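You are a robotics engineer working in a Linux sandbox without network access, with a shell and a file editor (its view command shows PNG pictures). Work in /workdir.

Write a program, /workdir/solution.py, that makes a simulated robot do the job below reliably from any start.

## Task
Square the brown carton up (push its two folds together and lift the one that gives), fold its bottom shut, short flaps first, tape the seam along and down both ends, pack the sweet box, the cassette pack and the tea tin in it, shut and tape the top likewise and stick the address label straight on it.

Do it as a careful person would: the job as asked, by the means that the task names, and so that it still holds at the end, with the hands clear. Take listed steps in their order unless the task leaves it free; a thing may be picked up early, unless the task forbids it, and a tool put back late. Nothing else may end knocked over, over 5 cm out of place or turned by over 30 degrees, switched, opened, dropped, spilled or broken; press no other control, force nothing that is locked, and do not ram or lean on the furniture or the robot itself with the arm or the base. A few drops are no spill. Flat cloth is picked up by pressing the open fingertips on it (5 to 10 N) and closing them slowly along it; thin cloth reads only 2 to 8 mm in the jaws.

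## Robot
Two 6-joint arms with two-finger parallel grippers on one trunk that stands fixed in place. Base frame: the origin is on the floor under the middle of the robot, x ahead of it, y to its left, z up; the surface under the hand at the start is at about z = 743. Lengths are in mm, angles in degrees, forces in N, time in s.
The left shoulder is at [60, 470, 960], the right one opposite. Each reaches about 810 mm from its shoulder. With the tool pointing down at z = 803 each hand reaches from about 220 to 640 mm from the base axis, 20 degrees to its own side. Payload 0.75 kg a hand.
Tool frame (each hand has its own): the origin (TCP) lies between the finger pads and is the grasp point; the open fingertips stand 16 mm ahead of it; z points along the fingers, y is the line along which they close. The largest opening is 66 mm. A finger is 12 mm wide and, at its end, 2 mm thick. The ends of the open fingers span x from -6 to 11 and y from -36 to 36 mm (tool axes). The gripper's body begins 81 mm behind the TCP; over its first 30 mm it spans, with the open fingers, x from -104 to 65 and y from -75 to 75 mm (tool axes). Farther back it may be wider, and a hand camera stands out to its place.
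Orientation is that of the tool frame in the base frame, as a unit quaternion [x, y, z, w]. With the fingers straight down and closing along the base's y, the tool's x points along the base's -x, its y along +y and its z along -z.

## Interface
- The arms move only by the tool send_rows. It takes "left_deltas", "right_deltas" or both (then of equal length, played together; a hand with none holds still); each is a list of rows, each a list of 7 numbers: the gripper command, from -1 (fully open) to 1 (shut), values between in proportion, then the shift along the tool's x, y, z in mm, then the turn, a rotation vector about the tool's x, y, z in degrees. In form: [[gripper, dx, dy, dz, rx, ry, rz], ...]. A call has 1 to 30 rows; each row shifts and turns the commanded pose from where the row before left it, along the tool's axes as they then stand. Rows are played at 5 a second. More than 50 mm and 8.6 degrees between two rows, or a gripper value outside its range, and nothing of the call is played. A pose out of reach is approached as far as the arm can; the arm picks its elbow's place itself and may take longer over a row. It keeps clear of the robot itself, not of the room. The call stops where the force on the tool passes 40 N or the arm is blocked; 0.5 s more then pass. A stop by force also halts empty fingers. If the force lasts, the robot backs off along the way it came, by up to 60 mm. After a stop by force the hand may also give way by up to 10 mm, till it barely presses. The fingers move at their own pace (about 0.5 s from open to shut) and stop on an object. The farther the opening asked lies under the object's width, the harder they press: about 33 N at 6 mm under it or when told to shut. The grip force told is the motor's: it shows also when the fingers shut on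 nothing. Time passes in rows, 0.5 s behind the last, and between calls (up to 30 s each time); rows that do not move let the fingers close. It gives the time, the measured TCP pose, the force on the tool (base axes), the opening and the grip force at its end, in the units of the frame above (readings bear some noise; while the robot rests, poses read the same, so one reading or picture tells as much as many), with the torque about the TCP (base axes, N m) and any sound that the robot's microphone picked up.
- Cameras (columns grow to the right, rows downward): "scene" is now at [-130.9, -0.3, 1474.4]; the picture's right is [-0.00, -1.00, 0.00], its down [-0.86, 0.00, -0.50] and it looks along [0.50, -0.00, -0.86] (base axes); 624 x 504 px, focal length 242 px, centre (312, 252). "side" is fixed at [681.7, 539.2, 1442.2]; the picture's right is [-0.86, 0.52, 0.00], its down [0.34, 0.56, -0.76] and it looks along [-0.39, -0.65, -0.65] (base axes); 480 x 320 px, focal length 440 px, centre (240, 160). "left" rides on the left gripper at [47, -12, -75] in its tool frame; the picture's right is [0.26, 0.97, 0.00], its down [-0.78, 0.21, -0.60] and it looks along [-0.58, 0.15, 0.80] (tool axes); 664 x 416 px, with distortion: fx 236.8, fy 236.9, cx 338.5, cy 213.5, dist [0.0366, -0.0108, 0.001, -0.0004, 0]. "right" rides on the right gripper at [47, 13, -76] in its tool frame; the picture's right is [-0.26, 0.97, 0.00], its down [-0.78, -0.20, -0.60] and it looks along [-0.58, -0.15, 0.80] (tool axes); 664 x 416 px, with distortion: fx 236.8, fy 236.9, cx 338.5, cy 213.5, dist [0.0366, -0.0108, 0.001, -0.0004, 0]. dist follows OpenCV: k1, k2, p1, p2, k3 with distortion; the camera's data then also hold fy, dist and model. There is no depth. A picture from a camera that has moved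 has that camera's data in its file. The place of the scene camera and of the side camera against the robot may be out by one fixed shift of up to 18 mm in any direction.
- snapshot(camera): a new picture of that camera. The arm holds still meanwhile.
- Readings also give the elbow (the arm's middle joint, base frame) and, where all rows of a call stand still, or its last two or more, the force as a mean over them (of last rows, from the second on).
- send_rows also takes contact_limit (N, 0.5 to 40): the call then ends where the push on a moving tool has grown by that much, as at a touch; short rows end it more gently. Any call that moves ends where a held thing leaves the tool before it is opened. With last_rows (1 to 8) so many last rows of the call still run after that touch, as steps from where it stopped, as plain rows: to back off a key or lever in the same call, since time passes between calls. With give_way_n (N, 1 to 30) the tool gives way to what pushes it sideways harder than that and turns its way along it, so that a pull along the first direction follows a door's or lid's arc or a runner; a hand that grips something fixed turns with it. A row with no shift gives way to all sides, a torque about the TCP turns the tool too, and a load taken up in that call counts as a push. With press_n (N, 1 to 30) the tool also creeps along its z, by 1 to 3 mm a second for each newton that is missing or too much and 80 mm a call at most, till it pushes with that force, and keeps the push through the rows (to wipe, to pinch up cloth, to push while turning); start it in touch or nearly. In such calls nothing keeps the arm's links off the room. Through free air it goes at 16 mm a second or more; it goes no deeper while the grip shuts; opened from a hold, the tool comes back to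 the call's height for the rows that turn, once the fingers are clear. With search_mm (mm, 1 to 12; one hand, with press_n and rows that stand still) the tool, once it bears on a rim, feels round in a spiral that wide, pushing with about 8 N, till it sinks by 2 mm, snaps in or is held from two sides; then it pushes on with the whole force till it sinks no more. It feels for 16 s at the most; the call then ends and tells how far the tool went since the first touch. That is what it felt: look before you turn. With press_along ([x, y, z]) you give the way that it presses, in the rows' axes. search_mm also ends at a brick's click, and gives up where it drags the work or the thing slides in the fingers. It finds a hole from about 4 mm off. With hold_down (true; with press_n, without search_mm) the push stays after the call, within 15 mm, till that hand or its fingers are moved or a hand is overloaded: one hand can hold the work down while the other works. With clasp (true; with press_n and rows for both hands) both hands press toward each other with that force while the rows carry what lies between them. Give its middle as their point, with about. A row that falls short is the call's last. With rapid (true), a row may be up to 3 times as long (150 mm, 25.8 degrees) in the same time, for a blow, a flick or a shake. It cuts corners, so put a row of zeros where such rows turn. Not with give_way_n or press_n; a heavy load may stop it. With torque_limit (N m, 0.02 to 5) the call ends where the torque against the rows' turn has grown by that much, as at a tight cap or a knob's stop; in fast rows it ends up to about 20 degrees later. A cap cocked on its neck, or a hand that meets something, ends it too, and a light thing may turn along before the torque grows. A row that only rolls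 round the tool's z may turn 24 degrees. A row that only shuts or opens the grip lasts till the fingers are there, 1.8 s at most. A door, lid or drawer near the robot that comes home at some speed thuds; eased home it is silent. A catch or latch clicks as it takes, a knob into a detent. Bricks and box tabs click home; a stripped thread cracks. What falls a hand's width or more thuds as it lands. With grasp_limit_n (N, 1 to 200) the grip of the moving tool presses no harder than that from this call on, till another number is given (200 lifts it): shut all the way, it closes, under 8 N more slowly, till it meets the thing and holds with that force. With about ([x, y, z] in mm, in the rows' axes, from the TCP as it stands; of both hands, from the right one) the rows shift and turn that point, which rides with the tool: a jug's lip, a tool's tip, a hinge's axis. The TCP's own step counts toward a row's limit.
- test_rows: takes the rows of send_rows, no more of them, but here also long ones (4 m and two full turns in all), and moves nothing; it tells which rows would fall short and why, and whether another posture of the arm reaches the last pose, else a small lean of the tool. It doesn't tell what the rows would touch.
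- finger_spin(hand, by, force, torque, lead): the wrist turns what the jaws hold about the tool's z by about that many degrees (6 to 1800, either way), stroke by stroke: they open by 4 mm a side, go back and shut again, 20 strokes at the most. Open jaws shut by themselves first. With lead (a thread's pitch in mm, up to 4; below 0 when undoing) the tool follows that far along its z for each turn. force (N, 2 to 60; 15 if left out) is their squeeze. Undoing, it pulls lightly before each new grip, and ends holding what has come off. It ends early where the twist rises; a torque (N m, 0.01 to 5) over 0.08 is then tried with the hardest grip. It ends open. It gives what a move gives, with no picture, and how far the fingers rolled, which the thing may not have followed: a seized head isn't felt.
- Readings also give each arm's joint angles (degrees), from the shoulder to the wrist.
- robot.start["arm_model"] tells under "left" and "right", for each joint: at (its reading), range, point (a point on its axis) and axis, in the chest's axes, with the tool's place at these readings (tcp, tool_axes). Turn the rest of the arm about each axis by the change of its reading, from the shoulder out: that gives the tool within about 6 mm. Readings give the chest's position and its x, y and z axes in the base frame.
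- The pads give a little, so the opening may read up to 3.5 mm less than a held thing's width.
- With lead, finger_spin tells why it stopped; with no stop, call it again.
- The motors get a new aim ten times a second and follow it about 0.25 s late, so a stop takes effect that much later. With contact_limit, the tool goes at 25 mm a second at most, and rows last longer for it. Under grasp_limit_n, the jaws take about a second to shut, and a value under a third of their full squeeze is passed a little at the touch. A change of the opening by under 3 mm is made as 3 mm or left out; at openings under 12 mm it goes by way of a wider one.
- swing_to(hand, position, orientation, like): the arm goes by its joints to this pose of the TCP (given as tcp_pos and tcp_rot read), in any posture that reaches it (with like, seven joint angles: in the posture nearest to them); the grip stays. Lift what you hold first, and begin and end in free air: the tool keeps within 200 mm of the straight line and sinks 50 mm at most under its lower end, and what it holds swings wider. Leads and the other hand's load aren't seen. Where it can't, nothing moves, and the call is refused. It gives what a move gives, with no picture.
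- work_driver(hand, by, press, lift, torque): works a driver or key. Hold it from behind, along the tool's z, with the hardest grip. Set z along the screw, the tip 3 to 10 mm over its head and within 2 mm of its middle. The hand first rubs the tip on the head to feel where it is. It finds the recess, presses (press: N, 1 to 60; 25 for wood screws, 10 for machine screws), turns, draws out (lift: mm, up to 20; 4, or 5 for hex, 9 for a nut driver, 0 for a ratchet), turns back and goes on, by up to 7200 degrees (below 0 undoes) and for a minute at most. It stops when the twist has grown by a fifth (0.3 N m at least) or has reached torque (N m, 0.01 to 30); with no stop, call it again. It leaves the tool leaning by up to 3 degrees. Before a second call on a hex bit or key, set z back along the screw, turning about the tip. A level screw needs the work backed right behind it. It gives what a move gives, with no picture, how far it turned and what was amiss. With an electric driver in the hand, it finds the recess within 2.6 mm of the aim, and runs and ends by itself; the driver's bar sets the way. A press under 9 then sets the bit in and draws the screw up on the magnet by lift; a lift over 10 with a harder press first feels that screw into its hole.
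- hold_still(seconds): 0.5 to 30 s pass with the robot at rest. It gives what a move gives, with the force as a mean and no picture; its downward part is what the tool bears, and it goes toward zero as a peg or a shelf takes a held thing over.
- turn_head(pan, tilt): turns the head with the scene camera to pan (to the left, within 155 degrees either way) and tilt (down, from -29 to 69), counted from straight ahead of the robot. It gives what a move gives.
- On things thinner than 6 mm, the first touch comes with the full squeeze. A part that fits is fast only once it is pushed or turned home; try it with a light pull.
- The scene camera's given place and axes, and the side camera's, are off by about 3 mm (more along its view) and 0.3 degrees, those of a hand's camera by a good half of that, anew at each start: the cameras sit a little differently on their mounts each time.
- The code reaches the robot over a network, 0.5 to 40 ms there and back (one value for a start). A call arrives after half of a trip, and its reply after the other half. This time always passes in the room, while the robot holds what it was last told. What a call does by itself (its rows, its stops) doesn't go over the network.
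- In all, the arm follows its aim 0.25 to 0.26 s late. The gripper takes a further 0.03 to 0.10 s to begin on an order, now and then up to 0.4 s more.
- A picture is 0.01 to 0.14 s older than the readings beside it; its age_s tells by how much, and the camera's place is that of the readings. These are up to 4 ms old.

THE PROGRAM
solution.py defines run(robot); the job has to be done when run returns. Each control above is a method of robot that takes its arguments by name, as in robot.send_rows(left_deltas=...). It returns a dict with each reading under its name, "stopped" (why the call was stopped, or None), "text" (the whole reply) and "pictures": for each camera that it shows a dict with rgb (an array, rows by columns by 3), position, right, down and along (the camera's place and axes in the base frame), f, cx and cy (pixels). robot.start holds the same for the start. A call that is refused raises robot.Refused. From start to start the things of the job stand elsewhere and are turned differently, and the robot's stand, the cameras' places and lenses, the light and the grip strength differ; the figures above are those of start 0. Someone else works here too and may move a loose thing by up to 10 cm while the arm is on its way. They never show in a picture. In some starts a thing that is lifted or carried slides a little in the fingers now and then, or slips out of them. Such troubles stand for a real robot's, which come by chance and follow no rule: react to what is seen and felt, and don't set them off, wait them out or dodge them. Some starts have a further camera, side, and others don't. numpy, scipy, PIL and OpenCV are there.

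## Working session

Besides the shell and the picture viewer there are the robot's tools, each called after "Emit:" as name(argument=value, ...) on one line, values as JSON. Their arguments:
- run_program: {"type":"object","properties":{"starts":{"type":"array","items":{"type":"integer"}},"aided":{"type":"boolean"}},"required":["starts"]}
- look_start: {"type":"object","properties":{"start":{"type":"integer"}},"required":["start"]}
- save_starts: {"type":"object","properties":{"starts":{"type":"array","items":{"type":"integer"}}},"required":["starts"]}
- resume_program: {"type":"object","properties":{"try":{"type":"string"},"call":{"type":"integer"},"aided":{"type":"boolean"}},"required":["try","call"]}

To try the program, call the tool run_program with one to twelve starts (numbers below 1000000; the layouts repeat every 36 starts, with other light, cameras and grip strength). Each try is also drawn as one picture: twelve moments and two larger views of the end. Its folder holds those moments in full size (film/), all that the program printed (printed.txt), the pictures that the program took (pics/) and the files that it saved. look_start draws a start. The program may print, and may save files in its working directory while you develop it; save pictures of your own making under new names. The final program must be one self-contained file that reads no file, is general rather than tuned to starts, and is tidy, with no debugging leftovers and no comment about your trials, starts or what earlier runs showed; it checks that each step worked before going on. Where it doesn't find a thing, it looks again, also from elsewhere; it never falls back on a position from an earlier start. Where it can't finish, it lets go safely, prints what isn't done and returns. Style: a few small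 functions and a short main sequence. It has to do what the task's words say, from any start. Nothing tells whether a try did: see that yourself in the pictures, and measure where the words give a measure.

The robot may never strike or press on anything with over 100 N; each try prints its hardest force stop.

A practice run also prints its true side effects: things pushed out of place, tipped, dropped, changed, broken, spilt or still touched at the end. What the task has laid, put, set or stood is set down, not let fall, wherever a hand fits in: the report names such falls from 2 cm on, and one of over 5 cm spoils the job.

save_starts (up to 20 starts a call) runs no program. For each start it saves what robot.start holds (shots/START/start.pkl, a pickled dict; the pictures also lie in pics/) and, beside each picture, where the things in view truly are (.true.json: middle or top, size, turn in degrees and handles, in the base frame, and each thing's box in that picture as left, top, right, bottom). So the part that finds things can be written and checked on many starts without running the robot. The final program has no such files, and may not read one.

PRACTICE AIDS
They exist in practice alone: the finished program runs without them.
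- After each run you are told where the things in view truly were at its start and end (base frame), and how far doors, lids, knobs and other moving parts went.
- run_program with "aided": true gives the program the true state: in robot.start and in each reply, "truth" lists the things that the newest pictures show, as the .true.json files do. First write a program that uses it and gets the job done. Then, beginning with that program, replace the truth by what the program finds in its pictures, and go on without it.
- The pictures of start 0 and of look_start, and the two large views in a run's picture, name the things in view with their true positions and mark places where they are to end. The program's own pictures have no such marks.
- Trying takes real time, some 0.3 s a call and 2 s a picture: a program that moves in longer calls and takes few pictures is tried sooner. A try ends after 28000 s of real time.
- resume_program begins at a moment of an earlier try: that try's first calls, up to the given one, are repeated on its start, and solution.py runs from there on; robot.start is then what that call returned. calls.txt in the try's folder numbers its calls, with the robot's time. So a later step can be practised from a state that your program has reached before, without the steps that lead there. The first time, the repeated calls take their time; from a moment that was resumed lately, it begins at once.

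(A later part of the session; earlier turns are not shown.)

```bash
cd /workdir && cat src/p1_math.py src/p2_shapes.py
```

```text
"""Make up a flat carton, pack it, tape it and label it with a two-armed robot (mm, degrees, N)."""
import itertools
from collections import namedtuple

import cv2
import numpy as np
from scipy.spatial.transform import Rotation

# ---------------------------------------------------------------- geometry

X, Y, UP = np.eye(3)
ZERO = np.zeros(3)
CORNERS = np.array(list(itertools.product((-1.0, 1.0), repeat=3)))


class Failed(Exception):
    """A step did not work."""


def norm(v):
    return np.linalg.norm(v, axis=-1)


def unit(v):
    return np.asarray(v, float) / norm(v)


def sin(angle):
    return np.sin(np.radians(angle))


def cos(angle):
    return np.cos(np.radians(angle))


def acos(value):
    return np.degrees(np.arccos(np.clip(value, -1, 1)))


def heading(v):
    return np.degrees(np.arctan2(v[1], v[0]))


def wrap(angle, period=360):
    return (angle + period / 2) % period - period / 2


def rot(vector):
    """The rotation matrix of a rotation vector, or those of a list of them."""
    vector = np.radians(np.asarray(vector, float))
    return cv2.Rodrigues(vector)[0] if vector.ndim == 1 else Rotation.from_rotvec(vector).as_matrix()


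def rotvec(R):
    return np.degrees(Rotation.from_matrix(R[:3, :3]).as_rotvec())


def pose(p=ZERO, R=np.eye(3)):
    T = np.zeros(max(np.shape(p)[:-1], R.shape[:-2]) + (4, 4))
    T[..., :3, :3], T[..., :3, 3], T[..., 3, 3] = R, p, 1
    return T


def turn(vector, about=ZERO):
    """The turn by a rotation vector about a point."""
    R = rot(vector)
    return pose(about - R @ about, R)


def inv(T):
    return np.linalg.inv(T)


def apply(T, points):
    points = np.asarray(points, float)
    return points @ T[..., :3, :3].swapaxes(-1, -2) + (T[..., :3, 3] if points.ndim == 1 else T[..., None, :3, 3])


def axes(z, x):
    """The orientation with this z axis whose x axis is nearest to the given one."""
    z = unit(z)
    y = unit(np.cross(z, x))
    return np.column_stack([np.cross(y, z), y, z])


def between(A, B, shares):
    return pose(A[:3, 3] + np.outer(shares, (B - A)[:3, 3]), A[:3, :3] @ rot(np.outer(shares, rotvec(inv(A) @ B))))


def steps(A, B, length, angle):
    """How many steps of this length and angle lead from one pose to the other."""
    turned = acos((np.sum(A[:3, :3] * B[:3, :3]) - 1) / 2)
    return int(max(norm((A - B)[:3, 3]) / length, turned / angle)) + 1


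def shares(count):
    return np.arange(1, count + 1) / count


# ---------------------------------------------------------------- the arms' build

SIDE = {"left": 1, "right": -1}
SHOULDER = {hand: np.array([60, 470.0 * side, 960]) for hand, side in SIDE.items()}
UPPER_ARM, FOREARM, HAND, ELBOW_BEND = 305.94, 300.0, 199.8, 11.31
TOOL_AXES = axes(X, -UP)
LOWEST, HIGHEST = np.array([[-100, -95, 28, -166, -99, -166], [120, 65, 168, 166, 120, 166]])


def links(hand, q):
    """The poses of the upper arm, the forearm, the wrist and the tool, for a posture or a list of them."""
    q = (np.asarray(q) * [-SIDE[hand], 1, 1, -SIDE[hand], 1, -SIDE[hand]]).T[..., None]
    waist = rot(UP * q[0])
    upper = pose(SHOULDER[hand], waist @ rot(Y * (q[1] + ELBOW_BEND - 90)))
    fore = pose(apply(upper, X * UPPER_ARM), waist @ rot(Y * (q[1] + q[2] - 90)) @ rot(X * q[3]))
    wrist = fore @ pose(X * FOREARM, rot(Y * q[4]))
    return upper, fore, wrist, wrist @ pose(X * HAND, rot(X * q[5]) @ TOOL_AXES)


def forward(hand, q):
    return links(hand, q)[3]


def inverse(hand, poses, bend=1):
    """The postures along a list of poses, with the wrist bent down (1) or up (-1)."""
    wrist = poses[:, :3, 3] - HAND * poses[:, :3, 2] - SHOULDER[hand]
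    d, waist = np.minimum(norm(wrist), UPPER_ARM + FOREARM), heading(wrist.T)
    lift = acos(wrist[:, 2] / norm(wrist)) - acos((UPPER_ARM**2 + d * d - FOREARM**2) / (2 * UPPER_ARM * d))
    elbow = 180 - acos((UPPER_ARM**2 + FOREARM**2 - d * d) / (2 * UPPER_ARM * FOREARM))
    fore = rot(np.outer(waist, UP)) @ rot(np.outer(lift + elbow - 90, Y))
    M = np.moveaxis(fore.swapaxes(1, 2) @ poses[:, :3, :3] @ TOOL_AXES.T, 0, 2)
    roll, spin = (np.unwrap(heading(bend * np.array(v)), period=360) for v in ((-M[2, 0], M[1, 0]), (M[0, 2], M[0, 1])))
    short = (norm(wrist) - d) / 2
    q = [waist, lift - ELBOW_BEND, elbow + ELBOW_BEND - short, roll, bend * acos(M[0, 0]), spin]
    return np.column_stack(q) * [-SIDE[hand], 1, 1, -SIDE[hand], 1, -SIDE[hand]]


def shifted(hand, q, shift):
    """The posture that shifts the tool with the wrist's joints left as they are."""
    q, goal = np.array(q, float), forward(hand, q)[:3, 3] + shift
    for _ in range(5):
        now, *nudged = forward(hand, q + np.eye(4, 6, -1))[:, :3, 3]
        J = np.array(nudged) - now
        q[:3] += np.linalg.solve(J @ J.T + 0.5 * np.eye(3), J @ (goal - now))
    return np.clip(q, LOWEST, HIGHEST)


def joint_torques(hand, q, force, point):
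    """The torques (N m) with which a point of the tool pushes with this force."""
    upper, fore, wrist, tool = links(hand, q)
    mirror = -SIDE[hand]
    ways = [mirror * UP, upper[:3, 1], upper[:3, 1], mirror * fore[:3, 0], wrist[:3, 1], mirror * wrist[:3, 0]]
    levers = apply(tool, point) - np.array([upper, upper, fore, wrist, wrist, wrist])[:, :3, 3]
    return np.cross(ways, levers) @ force / 1000


# ---------------------------------------------------------------- shapes

Part = namedtuple("Part", "T half edges")   # a block's pose, its half sizes, the lines that show on it
EDGE_ENDS = [(i, j) for i in range(8) for j in range(i) if bin(i ^ j).count("1") == 1]
NO_EDGES = np.zeros((0, 2, 3))


def block(T, low, high):
    low, high = np.array(low, float), np.array(high, float)
    half = np.abs(high - low) / 2
    return Part(T @ pose((low + high) / 2), half, (CORNERS * half)[EDGE_ENDS])


def drum(T, centre, radius, low, high, rims=(1,)):
    angles = np.linspace(0, 360, 17 if radius > 20 else 11)
    ring = np.column_stack([cos(angles), sin(angles), 0 * angles]) * radius / cos(0.42 * angles[1])
    edges = np.concatenate([np.stack([ring[:-1], ring[1:]], 1) + UP * rim * (high - low) / 2 for rim in rims])
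    return Part(T @ pose([*centre, (low + high) / 2]), np.array([0.72 * radius] * 2 + [(high - low) / 2]), edges)


def balls(radius, *points):
    return np.array([[*point, radius] for point in points], float)


GRIPPER = [((-38, -75, -111), (38, 75, -72)), ((-104, -28, -125), (-38, 28, -75)), ((38, -28, -105), (65, 28, -68))]
LINK_BALLS = [balls(55, (200, 0, 20), (300, 0, 20)), balls(42, *np.outer(range(60, 301, 60), X)),
              balls(38, X * 40, X * 70),
              np.vstack([balls(21, *itertools.product((-19, 19), (-56, -19, 19, 56), [-91])),
                         balls(28, (-80, 0, -100), (-55, 0, -100)), balls(18, (48, 0, -86)),
                         *[balls(0, *itertools.product(*zip(*box))) for box in GRIPPER]])]
BODY_BALLS = sum(map(len, LINK_BALLS))
PLATE = block(pose(), (-310, -630, 770), (175, 630, 833.5))
TRUNK = [PLATE, block(pose(), (-250, -45, 830), (-160, 45, 1400)), block(pose(), (-250, -70, 1380), (-80, 70, 1550)),
         *[block(pose(place), (-70, -70, -130), (70, 70, 20)) for place in SHOULDER.values()]]


def finger_points(width, side):
    """The corners of a finger in the tool frame."""
    sections = [(16, -6, 7, 2.5), (-38, -12, 22, 25), (-66, -14, 22, 26)]
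    return np.array([[x, side * (width / 2 + y), z] for z, a, b, t in sections for x in (a, b) for y in (0, t)])


def arm_balls(hand, q, width, held):
    """The middles and radii of balls that fill an arm and what it holds, for a list of postures."""
    fingers = [balls(r, (2, side * (width / 2 + y), z)) for side in (1, -1)
               for y, z, r in ((1, 12, 4), (6, -10, 9), (12, -35, 15), (13, -58, 17))]
    sets = [*LINK_BALLS[:3], np.vstack([LINK_BALLS[3], *fingers, held])]
    return np.concatenate([apply(T, s[:, :3]) for T, s in zip(links(hand, q), sets)], 1), np.vstack(sets)[:, 3]


def arm_parts(hand, q):
    upper, fore, wrist, tool = links(hand, q)
    return [block(upper, (-30, -45, -40), (335, 45, 85)), block(fore, (-30, -42, -42), (325, 42, 42)),
            block(wrist, (0, -35, -35), (90, 35, 35)), *[block(tool, *box) for box in GRIPPER]]


def distance(points, parts):
    """How far each point is from the nearest of the parts; below 0 inside of one."""
    nearest = np.full(points.shape[:-1], 999.0)
    for part in parts:
        out = np.abs(apply(inv(part.T), points)) - part.half
        nearest = np.minimum(nearest, norm(np.maximum(out, 0)) + np.minimum(out.max(-1), 0))
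    return nearest


CARD = 3.5                          # the carton's board
LENGTH, WIDTH, FLAP = 220, 150, 75.5
END, FLANK, LID = LENGTH / 2 + CARD, WIDTH / 2 + CARD, 54.7     # from its middle to its outer faces


def carton_walls(T, square):
    """Each wall's frame (x along it, y into the carton, z to the upper flaps), half length and half height."""
    corner = T @ pose((-LENGTH / 2 - WIDTH / 2 * cos(square), -WIDTH / 2 * sin(square), 0))
    for length, height, bend in [(LENGTH, 53, square), (WIDTH, 49, 180 - square)] * 2:
        yield corner @ pose((length / 2, -CARD / 2, 0)), length / 2, height
        corner = corner @ pose(X * length, rot(UP * bend))


def carton_parts(T, square, upper, lower):
    parts = []
    for i, (wall, length, height) in enumerate(carton_walls(T, square)):
        parts.append(block(wall, (-length, -CARD / 2, -height), (length, CARD / 2, height)))
        for way, angle in ((1, upper[i]), (-1, lower[i])):
            hinge, half = wall @ pose(UP * way * height, rot(-X * way * angle)), length - (1, 4)[i % 2]
            parts.append(block(hinge, (-half, -CARD / 2, 0), (half, CARD / 2, way * FLAP)))
    return parts


GOODS = {"sweet box": (150, 44, 36), "cassette pack": (110, 36, 70), "tea tin": (54, 54, 70)}
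ROLLER = np.array([141.0, -51, 29])      # on the tape gun
GUN_BALLS = np.vstack([balls(32, (60, 10, 29), (8, 10, 29), (34, 36, 29), (34, -16, 29)), balls(18, (-140, -17, 29)),
                       balls(29, (128, -40, 29), (90, -30, 29))])
HINGE = np.array([LENGTH + CARD, WIDTH + CARD]) / 2      # how far the short and the long flaps' hinges are from the middle
```

```bash
cd /workdir && cat src/p4_arms.py
```

```text
# ---------------------------------------------------------------- moving the arms

LAG = np.array([0.1, 0.95, 0.42, 0.2, 0.22, 0.2])    # how far each joint trails its command by friction
GIVE = np.array([0.39, 0.36, 0.2, 0.9, 0.25, 2.5])   # how far each gives way per N m
MARGIN = 25                                          # kept round the arms on free ways

# A pose of the tool, the force with which one of its points is to push, and the jaws' opening.
Aim = namedtuple("Aim", "T force point width", defaults=(ZERO, ZERO, None))
# What a hand holds, in the tool frame: balls that fill it, its weight and middle, the side that stays up.
Load = namedtuple("Load", "balls weight middle top")
NO_LOAD = Load(np.zeros((0, 4)), 0, ZERO, ZERO)


class Slipped(Failed):
    """What a hand held has left it."""


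def aims(path):
    return [aim if isinstance(aim, Aim) else Aim(aim) for aim in path]


class Arm:
    """An arm: where it is meant to be, and what its soft joints have to be told for that."""

    def __init__(self, hand, state, reading):
        self.hand, self.state, self.bias, self.load = hand, state, np.zeros(6), NO_LOAD
        self.width = reading[hand + "_width"]
        self.read(reading)
        self.restart()

    def read(self, reading):
        self.joints = np.delete(np.array(reading[self.hand + "_joint angles"], float), 2)
        self.opening = reading[self.hand + "_width"]
        self.told = pose(reading[self.hand + "_tcp_pos"], Rotation.from_quat(reading[self.hand + "_tcp_rot"]).as_matrix())

    def restart(self):
        """Take the place that the arm has reached as its command."""
        self.meant, self.sent, self.sent_pose = self.joints, self.joints, self.told
        self.way, self.force = np.zeros(6), ZERO

    @property
    def q(self):
        return self.meant + self.state[self.hand]

    @property
    def aim(self):
        return forward(self.hand, self.q)

    @property
    def tool(self):
        """Where the tool truly is."""
        return forward(self.hand, self.joints + self.state[self.hand])

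    def balls(self, postures, width=None):
        return arm_balls(self.hand, postures, self.opening if width is None else width, self.load.balls)

    def command(self, q, force=ZERO, point=ZERO):
        """The joint command that takes the arm on to this posture, pushing with this force."""
        self.way = np.clip(self.way + (q - self.q) * 10, -1, 1)
        self.meant, self.force = q - self.state[self.hand], force
        torque = joint_torques(self.hand, q, force, point)
        torque += joint_torques(self.hand, q, UP * self.load.weight, self.load.middle)
        return np.clip(self.meant + LAG * self.way + self.bias + GIVE * torque, LOWEST - 4, HIGHEST + 4)

    def line(self, aim, count):
        """Commands and openings for a straight way in so many steps."""
        postures = inverse(self.hand, between(self.aim, aim.T, shares(count)), np.sign(self.q[4]))
        if leeway(postures) < -8 or np.abs(postures[0] - self.q).max() > 170:
            raise Failed(f"the {self.hand} arm does not reach")
        forces = self.force + np.outer(shares(count), aim.force - self.force)
        widths = np.linspace(self.width, self.width if aim.width is None else aim.width, count + 1)[1:]
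        self.width = widths[-1]
        return [(self.command(q, force, aim.point), width) for q, force, width in zip(postures, forces, widths)]

    def rows_needed(self, sent):
        return max(steps(self.sent_pose, forward(self.hand, sent), 44, 7.4), int(np.abs(sent - self.sent).max() / 12) + 1)

    def rows(self, sent, width, count):
        rows = []
        for T in forward(self.hand, self.sent + np.outer(shares(count), sent - self.sent)):
            step, self.sent_pose = inv(self.sent_pose) @ T, T
            rows.append([float(v) for v in (np.clip(1 - width / 33, -1, 1), *step[:3, 3], *rotvec(step))])
        self.sent = sent
        return rows


def leeway(postures):
    """How near the joints come to their ends."""
    return min((postures - LOWEST).min(), (HIGHEST - postures).min())


def dense(poses, length, angle):
    return np.concatenate([[poses[0]], *[between(A, B, shares(steps(A, B, length, angle))) for A, B in zip(poses, poses[1:])]])


class Arms:
    """Both arms, with straight moves and free ways round what obstacles() lists."""

    def __init__(self, robot, state, obstacles):
        self.robot, self.state, self.obstacles, self.heard = robot, state, obstacles, ""
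        self.arm = {hand: Arm(hand, state, robot.start) for hand in SIDE}

    def __getitem__(self, hand):
        return self.arm[hand]

    def take(self, reading):
        self.heard += " ".join(line for line in reading["text"].split("\n") if "heard" in line)
        for arm in self.arm.values():
            arm.read(reading)
        trouble = reading["stopped"] or next((key for key in reading if "out of reach" in key), None)
        if trouble:
            for arm in self.arm.values():
                arm.restart()
            raise (Slipped if "left the tool" in trouble else Failed)(trouble)

    def play(self, commands):
        rows = {hand: [] for hand in commands}
        for moment in zip(*commands.values()):
            count = max(self[hand].rows_needed(sent) for hand, (sent, _) in zip(commands, moment))
            for hand, (sent, width) in zip(commands, moment):
                rows[hand] += self[hand].rows(sent, width, count)
        for i in range(0, min(map(len, rows.values())), 30):
            self.take(self.robot.send_rows(**{hand + "_deltas": r[i:i + 30] for hand, r in rows.items()}))

    def move(self, step=30, **paths):
        """Move one hand or both in straight lines, by so many millimetres a row."""
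        commands = {hand: [] for hand in paths}
        for moment in zip(*map(aims, paths.values())):
            count = max(steps(self[hand].aim, aim.T, step, 2 + step / 6) for hand, aim in zip(paths, moment))
            for hand, aim in zip(paths, moment):
                commands[hand] += self[hand].line(aim, count)
        self.play(commands)

    def grip(self, hand, width):
        self[hand].width = width
        self.play({hand: [(self[hand].sent, width)] * 2})
        return self[hand].opening

    def wait(self, seconds):
        self.take(self.robot.hold_still(seconds=seconds))

    def learn(self, *hands):
        """In free air: make up from now on for what the joints fall short by."""
        for hand in hands:
            self[hand].bias += 0.8 * np.clip(self[hand].meant - self[hand].joints, -1.5, 1.5)

    def room(self, hand, postures, parts):
        """For each posture and ball of an arm, the distance to the parts and to the other arm."""
        other = self["left" if hand == "right" else "right"]
        (middles, radii), (places, sizes) = self[hand].balls(postures), other.balls([other.q])
        room = np.minimum(distance(middles, parts), (norm(middles[:, :, None] - places[0]) - sizes).min(2))
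        return room - radii, middles

    def rate(self, hand, path, parts):
        """How well an arm can follow a path (below 0: not at all), and its postures on the way."""
        ratings, poses = [], dense([aim.T for aim in aims(path)], 40, 15)
        for bend in (1, -1):
            postures = inverse(hand, poses, bend)
            rating = min(leeway(postures), 12)
            if rating > -6:
                swing = np.abs(np.diff(postures[:, 3], prepend=postures[0, 3])).max()
                middles, radii = self[hand].balls(postures, max(aim.width or 0 for aim in aims(path)))
                height = (middles[..., 2] - radii)[:, :BODY_BALLS].min() - self.state["table"][0]
                rating = min(rating, (distance(middles, parts) - radii - 5).min() / 2, height, (90 - swing) / 5)
            ratings.append((rating - np.abs(postures[:, 3]).max() / 100, postures))
        return max(ratings, key=lambda pair: pair[0])

    def choose(self, hand, paths, parts):
        """The best of some paths, earlier ones being liked better: its rating, the path and the postures on it."""
        best = (-999, None, None)
        for i, path in enumerate(paths):
            if best[0] > max(10 - i / 2, 5):
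                break
            rating, postures = self.rate(hand, path, parts)
            best = max(best, (rating, path, postures), key=lambda entry: entry[0])
        return best

    def route(self, hand, goal, but):
        """Postures through which an arm gets to the goal without touching anything."""
        arm, parts, random = self[hand], self.obstacles(*but), np.random.default_rng(0)
        end_room, end_places = self.room(hand, np.array([arm.q, goal]), parts)

        def clear(a, b, margin):
            postures = np.linspace(a, b, int(np.abs((b - a) * [1, 1, 1, 0.5, 0.6, 0.4]).max() / 2.5) + 2)
            room, places = self.room(hand, postures, parts)
            needed = np.where(norm(places[:, None] - end_places) < 130, end_room - 4, margin).min(1)
            tops = forward(hand, postures)[:, 2, :3] @ arm.load.top
            return (room >= np.minimum(needed, margin)).all() and tops.min() > -0.25

        if clear(arm.q, goal, MARGIN):
            return [goal]
        for margin in (MARGIN, MARGIN / 3):
            shifts = [UP * 70, UP * 150, UP * 250, *random.normal((-40, 0, 130), 90, (8, 3))]
            outs, ins = ([end, *[q for q in (shifted(hand, end, s) for s in shifts) if clear(end, q, margin)]]
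                         for end in (arm.q, goal))
            ways = [[a, b] for a in outs for b in ins]
            for _ in range(150):
                a, b = random.choice(outs), random.choice(ins)
                ways.append([a, np.clip(random.normal((a + b) / 2 - [0, 20, 0, 0, 0, 0], 25), LOWEST, HIGHEST), b])
            for way in sorted(ways, key=lambda way: norm(np.diff([arm.q, *way, goal], axis=0)).sum()):
                if all(clear(a, b, margin) for a, b in zip(way, way[1:])):
                    return [*way, goal]
        raise Failed(f"the {hand} arm finds no free way")

    def swing(self, hand, goals, step=40):
        """Move an arm by its joints. Rows cannot steer a nearly straight wrist, so swing_to takes over there."""
        arm, postures = self[hand], []
        for a, b in zip([arm.q, *goals], goals):
            postures += list(a + np.outer(shares(int(np.abs((b - a) * [10, 10, 8, 4, 6, 4]).max() / step) + 1), b - a))
        for straight, stretch in itertools.groupby(postures, lambda q: abs(q[4]) < 20):
            commands = [(arm.command(q), arm.width) for q in stretch]
            if straight and abs(commands[-1][0][3] - arm.joints[3]) > 4:
                arm.sent = commands[-1][0]
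                arm.sent_pose = T = forward(hand, arm.sent)
                self.take(self.robot.swing_to(hand=hand, position=T[:3, 3].tolist(), like=np.insert(arm.sent, 2, 0).tolist(),
                                              orientation=Rotation.from_matrix(T[:3, :3]).as_quat().tolist()))
            else:
                self.play({hand: commands})

    def travel(self, hand, goal, width=None, but=()):
        """Take an arm to a posture by a free way."""
        arm = self[hand]
        if width is not None and width < arm.width:
            self.grip(hand, width)
        self.swing(hand, self.route(hand, goal, but), 25 if arm.load.weight else 40)
        self.learn(hand)
        if width is not None and width > arm.width:
            self.grip(hand, width)
```

```bash
cd /workdir && cat src/p6_ways.py src/p3_vision.py
```

```text
# ---------------------------------------------------------------- the hands' paths
# Each function gives the paths that a hand may take for one step. B is the carton's pose: x along its seam, z up.

TIP = np.array([9.0, 0, 16])


def raised(T, height):
    return pose(UP * height) @ T


def pointing(azimuth, lean):
    """The fingers point down, but by so much toward the azimuth, with the hand's camera beneath."""
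    return rot(UP * azimuth) @ axes((sin(lean), 0, -cos(lean)), -X)


def touch(B, place, R, force=ZERO, width=None, point=TIP):
    return Aim(B @ pose(place, R) @ pose(-point), B[:3, :3] @ force, point, width)


def clasp(poses, side, spot, width, squeeze, attitude):
    """Press on an end wall of the carton through a list of its poses; attitude(B) is the hand's, in the carton's axes."""
    def aim(B, gap, force):
        return touch(B, (-side * (END + gap), *spot), attitude(B), side * X * force, width, TIP - X * 7)

    first, last = poses[0], poses[-1]
    return [aim(first, 22, 0), aim(first, 8, 0), aim(first, 0, 0), aim(first, 0, squeeze), *[aim(B, 0, squeeze) for B in dense(poses, 25, 7)],
            aim(last, 0, squeeze), aim(last, 0, 0), aim(last, 6, 0), aim(last, 22, 0)]


def roll_paths(poses, hand):
    """Carry the carton between the open fingertips, which only grip when they stand nearly square on it."""
    for roll in (180, 165, 195, 150, 210):
        R = rot(X * roll) @ axes(SIDE[hand] * X, -UP)
        yield clasp(poses, SIDE[hand], (0, -22), 66, 11, lambda B: R @ rot(Y * -10 * (B[2, :3] @ R[:, 0])))


def slide_paths(poses, hand):
    """Slide the standing carton between the backs of the shut fingers."""
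    side = SIDE[hand]
    for sway, way in itertools.product((0, -20, 20, -40, 45), (1, -1)):
        yield clasp(poses, side, (-52, 20), 0, 4, lambda B: rot(X * sway) @ axes((side * sin(32), 0, -cos(32)), -way * Y))


def flap_point(u, side, angle, radius, off):
    """A point by a long flap that is folded inward by the angle, so far off its middle plane to the outside."""
    return u, side * (HINGE[1] - radius * sin(angle) + off * cos(angle)), 53 + radius * cos(angle) + off * sin(angle)


def flare_paths(B, hand):
    """Fold a long flap outward."""
    side = SIDE[hand]
    for lean, azimuth in itertools.product((30, 42), (0, -25, 25)):
        arc = [(0, 115, -22), (0, 55, -22), *[(-angle, 52, -4) for angle in range(0, 121, 20)], (-60, 52, -25), (-10, 115, -25)]
        yield [touch(B, flap_point(-8 * side, side, *point), pointing(90 - 90 * side + azimuth, lean), width=0) for point in arc]


SHORT_ARC = [(-35, 60), (-5, 55), (20, 42), (35, 22), (38, -2)]     # inward and upward from a short flap's hinge


def shut_paths(B, hand, flare):
    """Both hands fold the short flaps. The left one straddles the far long flap and pinches it over them for the right one to hold."""
    for lean, azimuth in itertools.product((45, 55, 35), (0, 15, -15)) if hand == "left" else ():
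        def aim(inward, up, tilt, width=66, back=0):
            R = rot(X * tilt) @ pointing(azimuth, lean)
            place = np.array([inward - HINGE[0], 33 + flare / 4, 49 + up]) - R[:, 2] * back
            return touch(B, place, R, width=width, point=TIP - Y * (width / 2 + 1))

        pinch = [aim(*SHORT_ARC[-1], 50, width) for width in (66, 55, 44, 33, 22, 22, 22, 22)]
        yield [*[aim(*point, -0.8 * flare) for point in SHORT_ARC], *pinch, aim(38, 3, 50, 36), *[aim(38, 3, 50, 36, 80)] * 3]
    for lean, azimuth in itertools.product((35, 45, 28), (160, 135, 180)) if hand == "right" else ():
        places = [(HINGE[0] - inward, -15, 49 + up) for inward, up in SHORT_ARC + SHORT_ARC[-1:] * 5]
        places += [(75, -15, 115), (50, 38, 115), *[(50, 38, 75)] * 3, (50, 38, LID)]
        path = [touch(B, place, pointing(azimuth, lean), width=0) for place in places]
        yield [*path, path[-1]._replace(force=-UP * 10)]


def hold_paths(B, flare):
    """The left hand folds the near long flap and comes to rest with a finger on either one."""
    for azimuth, lean in itertools.product((0, -20, 20), (48, 58, 38)):
        R, lead = pointing(azimuth, lean), TIP + Y * 34
        arc = [(-flare - 10, 45, 30), *[(angle, 50, 6) for angle in np.linspace(-flare, 86, 7)]]
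        yield [*[touch(B, flap_point(-80, -1, *point), R, width=66, point=lead) for point in arc], touch(B, (-70, 0, LID + 9), R),
               *[touch(B, (-60, 0, LID + up), pointing(-50, 48), -UP * push) for up, push in ((9, 0), (0, 0), (0, 14))]]


def aside_path(B):
    """The left hand makes way for the tape gun and holds the carton down beside the seam."""
    return [touch(B, (-60, 0, LID + 8), pointing(-50, 48), width=66),
            *[touch(B, (-45, 58, LID + up), pointing(-55, 52), -UP * push, 0) for up, push in ((8, 0), (0, 0), (0, 18))]]


GUN_GRIP = pose((-56, -17.5, 24), axes((cos(50), 0, -sin(50)), UP))
CANT = 15       # the roller leans on its free end, which keeps the gun's side plate off the carton


def rolling(B, grip, u, down, face, slant, twist=0, push=0, v=0):
    """The roller bears on the carton so far along and below its top; face is -90 on the first end, 0 on top, 90 on the last.

    The gun slants by so much from the upright, and the hand is turned on by twist, as the gun yields in its grip."""
    normal, travel = np.array([-sin(face), 0, cos(face)]), np.array([-cos(face), 0, -sin(face)])
    R = rot(-travel * CANT) @ axes(-Y, (sin(slant), 0, -cos(slant))) @ rot(X * twist / 2)
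    T = B @ pose((u, v, LID - down) + 17.5 * normal, R) @ pose(-ROLLER) @ turn(-UP * twist, grip[:3, 3]) @ grip
    return Aim(T, B[:3, :3] @ (0.35 * travel - normal) * push, apply(inv(grip), ROLLER))


FIRST_END = [(END + 22, 62, -90, 12), (END + 2, 62, -90, 12), (END, 48, -90, 12, 8, 4), (END, 0, -90, 20, 8, 4),
             (END, 0, -45, 22, 6, 3), (END - 10, 0, 0, 22, 4, 3), (80, 0, 0, 14, 2, 5, 3), (55, 0, 0, 3, 0, 8, 4), (30, 0, 0, 3, 0, 8, 4)]
SEAM = [(-95, 0, 0, 3, 0, 8, 4), (-END - 4, 0, 0, 10, 0, 5, 4), (-END - 10, -5, 45, 30, -2, 0, 6), (-END - 12, 16, 90, 66, -3, 0, 8)]
LAST_END = [(-END, 14, 90, 66, -7, 6, 8), (-END + 5, 46, 90, 66, -7, 6, 12), (-END, 52, 90, 42, -6, 3, 12),
            (-END - 25, 52, 90, 46, -3, 0, 8), (-END - 30, -40, 90, 30)]


def tape_path(B, grip):
    return [rolling(B, grip, *point) for point in FIRST_END + SEAM + LAST_END]


# Where each of the goods is to stand in the carton (x, y, turn) and how far the hand leans that puts it there.
PACKING = {"sweet box": (-25, 21, 8, 0), "cassette pack": (-30, -30, 8, 0), "tea tin": (72, -22, 0, 28)}


def goods_grip(name, azimuth, lean):
    return pose(UP * (GOODS[name][2] - 15), pointing(azimuth, lean)) @ pose((-2, 0, -16))


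def pack_path(B, name, grip):
    """Into the middle of the carton's mouth, sideways and down onto its floor."""
    x, y, turned, _ = PACKING[name]
    places = [(0.6 * x, -25, 105), (0.7 * x, 0.6 * y, 45), (x, y, 25), (x, y, -35), (x, y, -47)]
    return [Aim(B @ pose(place, rot(UP * turned)) @ grip) for place in places]
# ---------------------------------------------------------------- matching shapes to pictures


class View:
    """A picture, with the arms' readings at that moment."""

    def __init__(self, camera, picture, joints, widths):
        self.camera, self.picture, self.joints, self.widths = camera, picture, joints, widths
        self.rgb = np.ascontiguousarray(picture["rgb"], np.uint8)
        self.told = pose(picture["position"], axes(picture["along"], picture["right"]))
        self.blurs = {}

    def place(self, state):
        """Where the camera truly is."""
        error = state[self.camera + " camera"]
        if self.camera == "scene":
            return pose(self.told[:3, 3] + error[:3], rot(error[3:]) @ self.told[:3, :3])
        hand, q = self.camera, self.joints[self.camera]
        return forward(hand, q + state[hand]) @ inv(forward(hand, q)) @ self.told @ pose(error[:3], rot(error[3:]))

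    def pixels(self, points):
        """The pixels of points given in the camera's axes."""
        c, z = self.picture, np.maximum(points[..., 2], 1.0)
        x, y = points[..., 0] / z, points[..., 1] / z
        if c.get("dist") is not None:
            r = np.minimum(x * x + y * y, 3.0)
            bulge = 1 + c["dist"][0] * r + c["dist"][1] * r * r
            x, y = x * bulge + c["dist"][3] * r, y * bulge + c["dist"][2] * r
        return np.clip(np.stack([c["cx"] + c["f"] * x, c["cy"] + c.get("fy", c["f"]) * y], -1) - 0.5, -9000, 9000)

    def project(self, state, points):
        return self.pixels(apply(inv(self.place(state)), points))

    def blurred(self, sigma):
        if sigma not in self.blurs:
            self.blurs[sigma] = cv2.GaussianBlur(np.sqrt(self.rgb.astype(np.float32) + 10) / 6, (0, 0), sigma)
        return self.blurs[sigma]

    def clear(self, state):
        """The mask of the pixels that no arm hides."""
        mask = np.zeros(self.rgb.shape[:2], np.uint8)
        mask[2:-2, 2:-2] = 1
        for hand in SIDE:
            q = self.joints[hand] + state[hand]
            hulls = [apply(forward(hand, q), finger_points(self.widths[hand], side)) for side in (1, -1)]
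            if hand != self.camera:
                hulls += [apply(part.T, CORNERS * part.half) for part in arm_parts(hand, q)]
            for hull in hulls:
                hull = apply(inv(self.place(state)), hull)
                if hull[:, 2].min() > 5:
                    cv2.fillConvexPoly(mask, cv2.convexHull(self.pixels(hull).astype(np.int32)), 0)
        return cv2.erode(mask, np.ones((3, 3) if self.camera == "scene" else (15, 15), np.uint8))


def sample(image, uv):
    flat = uv.reshape(-1, 2).astype(np.float32)
    grid = np.resize(flat, (len(flat) // 1000 + 1, 1000, 2))
    values = cv2.remap(image, grid, None, cv2.INTER_LINEAR, borderMode=cv2.BORDER_REPLICATE)
    return values.reshape(-1, *image.shape[2:])[:len(flat)].reshape(uv.shape[:-1] + image.shape[2:])


def hidden(eye, points, parts):
    result = np.zeros(len(points), bool)
    for part in parts:
        start, half = apply(inv(part.T), eye), part.half - 0.3
        if half.min() > 0:
            ray = apply(inv(part.T), points) - start + 1e-9
            a, b = (-half - start) / ray, (half - start) / ray
            enter, leave = np.minimum(a, b).max(1), np.maximum(a, b).min(1)
            result |= (enter < leave) & (enter > 0) & (enter < 1)
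    return result


def seen_strokes(view, state, parts, others=(), pixels=10):
    """Short pieces of the parts' edges that are in sight: the part of each, and its ends on that part."""
    eye, owners, ends = view.place(state)[:3, 3], [], [NO_EDGES]
    for i, part in enumerate(parts):
        for a, b in part.edges:
            size = max(12, pixels * norm(apply(part.T, (a + b) / 2) - eye) / view.picture["f"])
            if norm(b - a) > 6:
                cuts = np.linspace(a, b, max(1, round(norm(b - a) / size)) + 1)
                ends.append(np.stack([cuts[:-1], cuts[1:]], 1) / part.half)
                owners += [i] * (len(cuts) - 1)
    owners, ends = np.array(owners, int), np.concatenate(ends)
    world = stroke_ends(parts, owners, ends)
    local = apply(inv(view.place(state)), world)
    uv = view.pixels(local)
    keep = (local[..., 2].min(1) > 15) & (norm(uv[:, 1] - uv[:, 0]) > 2) & sample(view.clear(state), uv).all(1)
    keep &= ~hidden(eye, world.mean(1), [*parts, *others])
    return owners[keep], ends[keep]


def stroke_ends(parts, owners, ends):
    T = np.array([part.T * (*part.half, 1) for part in parts])[owners]
    return np.einsum("nij,nkj->nki", T[:, :3, :3], ends) + T[:, None, :3, 3]


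def across(uv, count=5):
    """Points along strokes given by their ends, and the strokes' normals."""
    way = uv[..., 1, :] - uv[..., 0, :]
    points = uv[..., :1, :] + way[..., None, :] * np.linspace(0.1, 0.9, count)[:, None]
    return points, way[..., ::-1] * (1, -1) / (norm(way)[..., None] + 1e-6)


def edge_score(view, uv, sigma):
    """For each stroke, how clearly (0 to 1) the picture has an edge along it."""
    points, normal = across(uv, 3)
    reach, image = normal[..., None, :] * (0.5 + sigma), view.blurred(sigma)
    steps = sample(image, points + reach) - sample(image, points - reach)
    mean = steps.mean(-2)
    strength = np.maximum(norm(mean) - 0.8 * norm(steps - mean[..., None, :]).mean(-1), 0)
    return strength / (strength + 0.08)


def find_edges(view, uv, reach):
    """For each stroke the nearest clear edge: a point on it, its normal and a weight."""
    points, normal = across(uv, 7)
    offsets = np.arange(-reach - 1.5, reach + 1.6, 0.5)
    profile = sample(view.blurred(0.7), points[:, None] + offsets[:, None, None] * normal[:, None, None]).mean(2)
    slope, offsets = norm(profile[:, 2:] ** 2 - profile[:, :-2] ** 2), offsets[2:-2]
    slope /= 2 * profile.mean((1, 2))[:, None]
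    before, peak, after = slope[:, :-2], slope[:, 1:-1], slope[:, 2:]
    merit = ((peak >= before) & (peak > after)) * peak / (peak + 0.06) * np.exp(-0.7 * (offsets / reach) ** 2)
    pick = np.arange(len(uv)), merit.argmax(1)
    fine = 0.25 * (after[pick] - before[pick]) / (np.abs(2 * peak[pick] - before[pick] - after[pick]) + 1e-6)
    weight = np.clip((peak[pick] - 0.015) / 0.04, 0, 1) * (merit[pick] > 0)
    return uv.mean(1) + normal * (offsets[pick[1]] + np.clip(fine, -1, 1))[:, None], normal, weight


def fit_edges(views, state, shape, priors, others=(), reaches=(4, 3, 2, 1.5)):
    """Adjust the entries of state named in priors (mean, spread) till shape(state) lies on the pictures' edges.

    Gives, for each view, the share of the strokes that met an edge."""
    slots = [(name, i) for name, (_, spread) in priors.items() for i in np.flatnonzero(spread)]
    mean, spread = (np.array([priors[name][k][i] for name, i in slots], float) for k in (0, 1))
    for reach in reaches:
        parts = shape(state)
        strokes = [seen_strokes(view, state, parts, others) for view in views]
        found = [find_edges(view, view.project(state, stroke_ends(parts, *s)), reach)
                 for view, s in zip(views, strokes)]

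        def misses():
            now = shape(state)
            return np.concatenate([((view.project(state, stroke_ends(now, *s)).mean(1) - f[0]) * f[1]).sum(1)
                                   for view, s, f in zip(views, strokes, found)])

        miss, weight, columns = misses(), np.concatenate([f[2] for f in found]), []
        for name, i in slots:
            state[name][i] += 0.02
            columns.append((misses() - miss) / 0.02)
            state[name][i] -= 0.02
        J, step = np.array(columns).T, np.zeros(len(slots))
        pull = (np.array([state[name][i] for name, i in slots]) - mean) / spread**2
        for scale in np.geomspace(reach, 0.25 * reach, 6):
            w = weight / (1 + ((miss + J @ step) / scale) ** 2) ** 2
            step = -np.linalg.solve(J.T @ (J * w[:, None]) + np.diag(spread**-2.0), J.T @ (w * miss) + pull)
        for (name, i), change in zip(slots, step):
            state[name][i] += change
    met = np.split(weight * (np.abs(miss + J @ step) < 1), np.cumsum([len(f[2]) for f in found])[:-1])
    return np.array([m.sum() / (len(m) + 3) for m in met])


def search(score, start, spread, count=300, rounds=6):
    """The best of clouds of trial values that close in on the highest score."""
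    random = np.random.default_rng(0)
    mean, cover, best = np.array(start, float), np.diag(np.square(spread, dtype=float)), np.array(start, float)
    for _ in range(rounds):
        trials = np.vstack([best, random.multivariate_normal(mean, cover, count)])
        elite = trials[np.argsort(-score(trials))[:max(8, count // 15)]]
        cover = 0.5 * (elite - mean).T @ (elite - mean) / len(elite) + 0.5 * np.atleast_2d(np.cov(elite.T))
        best, mean = elite[0], elite.mean(0)
    return best
```

```bash
cd /workdir && cat dev/e_4.py dev/t_cell.py dev/shim.py dev/dog.py mk3 last dev/dry.py dev/off.py
```

```text
def main():
    snap('scene','side'); r=A['right']; B=boxT(); hold=lambda:inv(gunin()[0]) if r.opening<30 else GUN_GRIP; g=hold(); n='red tape gun'; O=pose((502,-338,TZ),rot(UP*28))
    r.load=Load(np.c_[apply(inv(g),GUN_BALLS[:,:3]),GUN_BALLS[:,3]],5,apply(inv(g),(20,0,29)),g[2,:3]); A.move(10,left=next(hold_paths(B,0))[-2:])
    def go(step,*L): A.move(step,right=[rolling(B,g,*l) for l in L]); rs(np.round(L[-1][:3]),0)
    go(10,(END+25,30,-90,12),FIRST_END[0]); A.learn('right')
    go(5,*FIRST_END[1:4]); go(5,*FIRST_END[4:7]); go(6,*FIRST_END[7:])
    A.move(12,left=aside_path(B)); go(7,*SEAM); go(4,*LAST_END[:2]); go(8,*LAST_END[2:]); snap('side','scene'); g=hold()
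    k,q=A.rate('right',[O@g],obstacles('table',n)); q=q[0]; A.travel('right',shifted('right',q,UP*60),but=[n]); A.swing('right',[shifted('right',q,UP*30),q],10); A.grip('right',66); r.load=NO_LOAD; A.swing('right',[shifted('right',q,UP*80)],15)
    A.move(15,left=[A['left'].aim,raised(A['left'].aim,80)])
    reach([],left=[[touch(B,(-190,0,LID+40),pointing(0,65),width=66)]]); snap('left')
    Fd=on('label feeder'); print(R.T['address label'])
    P=lambda way,*L:[touch(Fd,(0,y,z),axes((0,cos(28),-sin(28)),way*X),width=24,point=TIP-7*X) for y,z in L]
    W=reach(['label feeder'],left=[P(w,(-105,77),(-66,75)) for w in(1,-1)]); snap('left'); A.move(6,**W); snap('left'); print(A.grip('left',0)); snap('left'); lb()
    T=A['left'].aim
    for d in(10,30,70): A.move(6,left=[raised(T,d)]); lb(); snap('left')
    snap('side')
def lb(): t=R.T['address label']; print('label',t['centre'],t['yaw'],t.get('tilt'),apply(inv(A['left'].tool),t['centre']),F('left'),R.T['label feeder']['centre'])
OFF={'left':np.array([0,.16,-.35,-.92,1.54,-.23]),'right':np.array([-1.09,-.32,-.42,2.72,1.89,-.04]),'table':[743]}
TZ=743
def snap(*c):
    for k in c: R.snapshot(camera=k)
def boxT():
    T=R.T
    if 'right wall' not in T: a=T['brown carton']['yaw']; return pose(T['left wall']['centre'],rot(UP*a))@pose(X*111.7)
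    l,r=np.array(T['left wall']['centre']),np.array(T['right wall']['centre']); return pose((l+r)/2,rot(UP*heading(r-l)))
def on(n): t=R.T[n]; return pose([*t['centre'][:2],TZ],rot(UP*t['yaw']))
def flaps():
    e,o=('bottom',('front','right','back','left')) if boxT()[2,3]>TZ+100 else ('top',('back','right','front','left'))
    return [round(R.T.get(f'{k} {e} flap',{'now':0})['now']) for k in o]
def obstacles(*but):
    P={'table':[block(pose(),(-1000,-2000,0),(2000,2000,TZ))],'trunk':TRUNK,'carton':carton_parts(boxT(),90,flaps(),[0]*4),'leaflet':[block(pose((680,20,TZ))@turn(Y*36),(0,-230,0),(40,230,330))]}
    for n in('sweet box','cassette pack','tea tin','label feeder','red tape gun'):
        if n in R.T: s=np.array(R.T[n]['size']); P[n]=[block(on(n),s*[-.5,-.5,0],s*[.5,.5,1])]
    G=on('red tape gun'); P['red tape gun']=[block(G,(-20,-45,0),(88,64,58)),block(G,(-157,-32,0),(-20,-3,44)),block(G,(80,-64,0),(154,-10,58))]
    return [p for n in P if n not in but for p in P[n]]
def F(h): return np.round(R.last[h+'_wrist_force'])
def sf(tag=''): B=boxT(); print(' ',tag,R.n,B[:3,3].round(),round(heading(B[:3,0])),R.T['brown carton']['tilt'],'sq',round(R.T['left wall']['now']),flaps(),F('left'),F('right'),*[(A[h].tool-A[h].aim)[:3,3].round() for h in SIDE])
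def reach(but,**ways):
    P={}
    for h,w in ways.items():
        r,P[h],qs=A.choose(h,w,obstacles('table',*but)); print('   rate',h,round(r,1),qs.min(0).round(),qs.max(0).round())
        if r<-5: raise Failed('no way')
        A.travel(h,qs[0],P[h][0].width,[b for b in but if b!='carton'])
    return P
def run(robot):
    global R,A
    R=Rec(robot); A=Arms(R,OFF,obstacles)
    R.T.setdefault('red tape gun',dict(name='red tape gun',centre=[502,-340,772],yaw=28,size=[307,125,58]))
    for h in SIDE:
        if robot.start[h+'_grip_force']>5: A[h].width=0
        A.take(R.swing_to(hand=h,position=R.last[h+'_tcp_pos'],orientation=R.last[h+'_tcp_rot'],like=R.last[h+'_joint angles'])); A[h].bias[1]=-.8
    t0=time.process_time()
    try: main()
    except Exception: print(traceback.format_exc()[-300:]); snap('side')
    pickle.dump((R.T,{k:v for k,v in R.last.items() if k!='pictures'}),open('truth.pkl','wb'))
    print('cpu',time.process_time()-t0)
def expect(B): pass
def gunin():
    t=R.T['red tape gun']; c,h=apply(inv(A['right'].tool),[t['centre'],t['handles'][0]]); x=unit((c-h)*[1,0,1]); G=np.column_stack([x,-Y,np.cross(x,-Y)])
    y=np.degrees(np.arcsin(-(c-h)[1]/94.6))-10.7; return pose(c,G@rot(UP*y))@pose(-UP*29),y
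def rs(tag,pic=True):
    if pic: snap('scene')
    G,y=gunin(); Q=inv(boxT())@A['right'].tool@G; B=boxT()
    print(tag,R.n,'roller',(apply(Q,ROLLER)-UP*LID).round(),'yield',round(y),'beta',round(heading((-Q[2,0],Q[0,0]))),'side',round(90-acos(Q[1,0])),'tilt',R.T['red tape gun']['tilt'],'grip',inv(G)[:3,3].round(),round(heading((G[2,0],G[0,0]))),F('right'),A['right'].opening,flaps()[::2])
# ---- dev only
import builtins, pickle, time, traceback
np.set_printoptions(precision=1, suppress=True, linewidth=190)
OUT=open('out.txt','w')
def print(*a,**k): builtins.print(*a,**k,file=OUT,flush=True)
class Rec:
    def __init__(s,r): s.r=r; s.start=r.start; s.Refused=r.Refused; s.T={}; s.n=0; s.last=r.start; s.pics=[]; s.note(r.start)
    def note(s,rep):
        for t in rep.get('truth') or []: s.T[t['name'].replace('brown carton ','')]=t
        for l in rep['text'].split('\n'):
            if 'heard' in l or 'out of reach' in l or 'clear' in l: print('   !',s.n,l[:160])
        if rep['stopped']: print('   !!',s.n,rep['stopped'][:200])
        if 'left_width' in rep: s.last=rep
    def __getattr__(s,k):
        def f(**kw):
            s.n+=1
            old=s.last; rep=getattr(s.r,k)(**kw); s.note(rep)
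            return rep
        return f
import threading as _th, os as _os
_dog=_th.Timer(900,lambda:_os._exit(3)); _dog.daemon=True; _dog.start()
#!/bin/sh
cd /workdir; cat src/p1_math.py dev/dog.py src/p2_shapes.py src/p4_arms.py src/p6_ways.py dev/shim.py dev/t_cell.py "$@" > solution.py; python3 -m py_compile solution.py; date
#!/bin/bash
# last [cols scale n] : print out.txt of the newest run, montage of its last n pictures
cd /workdir; R=${RUN:-$(ls -dt runs/* | head -1)}; echo $R $(tail -1 $R/calls.txt); cat $R/out.txt | tr -d "'" | sed 's/\. / /g; s/\.\]/]/g; s/\[ */[/g' | tr -s ' ' | cut -c1-200; cat $R/printed.txt | tail -15
python3 dev/mont.py v/a.png ${1:-3} ${2:-0.8} $(ls $R/pics/*.png | grep -v "${SKIP:-/000_}" | tail -n ${3:-12})
# dry.py truth.pkl : runs solution.py (mk3 build) on a perfect fake robot
import sys,os,pickle
T,last=pickle.load(open(sys.argv[1],'rb')); [t.setdefault('name',n) for n,t in T.items()]; os.chdir('/tmp')
exec(open('/workdir/solution.py').read())
def expect(B):
    for n,s in(('left wall',-1),('right wall',1)): R.T[n]['centre']=apply(B,X*s*111.7)
class Fake:
    Refused=KeyError; start=dict(last,truth=list(T.values()),text='',stopped=None)
    def __getattr__(s,k):
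        def f(**kw):
            r={k:v for k,v in s.start.items() if k!='truth'}
            for h in SIDE:
                for row in kw.get(h+'_deltas',[]): assert norm(row[1:4])<=50 and norm(row[4:])<=8.6,row
                a=A[h]; P=forward(h,a.meant); r.update({h+'_joint angles':np.insert(a.meant,2,0),h+'_width':a.width,h+'_tcp_pos':P[:3,3],h+'_tcp_rot':Rotation.from_matrix(P[:3,:3]).as_quat()})
            return r
        return f
run(Fake()); builtins.print(''.join(l for l in open('out.txt') if ' sq ' not in l))
import pickle,time
for f in('p1_math','p2_shapes','p4_arms','p6_ways'): exec(open(f'/workdir/src/{f}.py').read())
np.set_printoptions(precision=1,suppress=True,linewidth=200)
class Rb: start=pickle.load(open('/workdir/shots/11/start.pkl','rb'))
A=Arms(Rb,{'left':np.zeros(6),'right':np.zeros(6),'table':[743]},None)
def Bx(x,y,a,z=LID): return pose((x,y,743+z),rot(UP*a))
def rt(h,w): return A.choose(h,w,TRUNK)[0]
```

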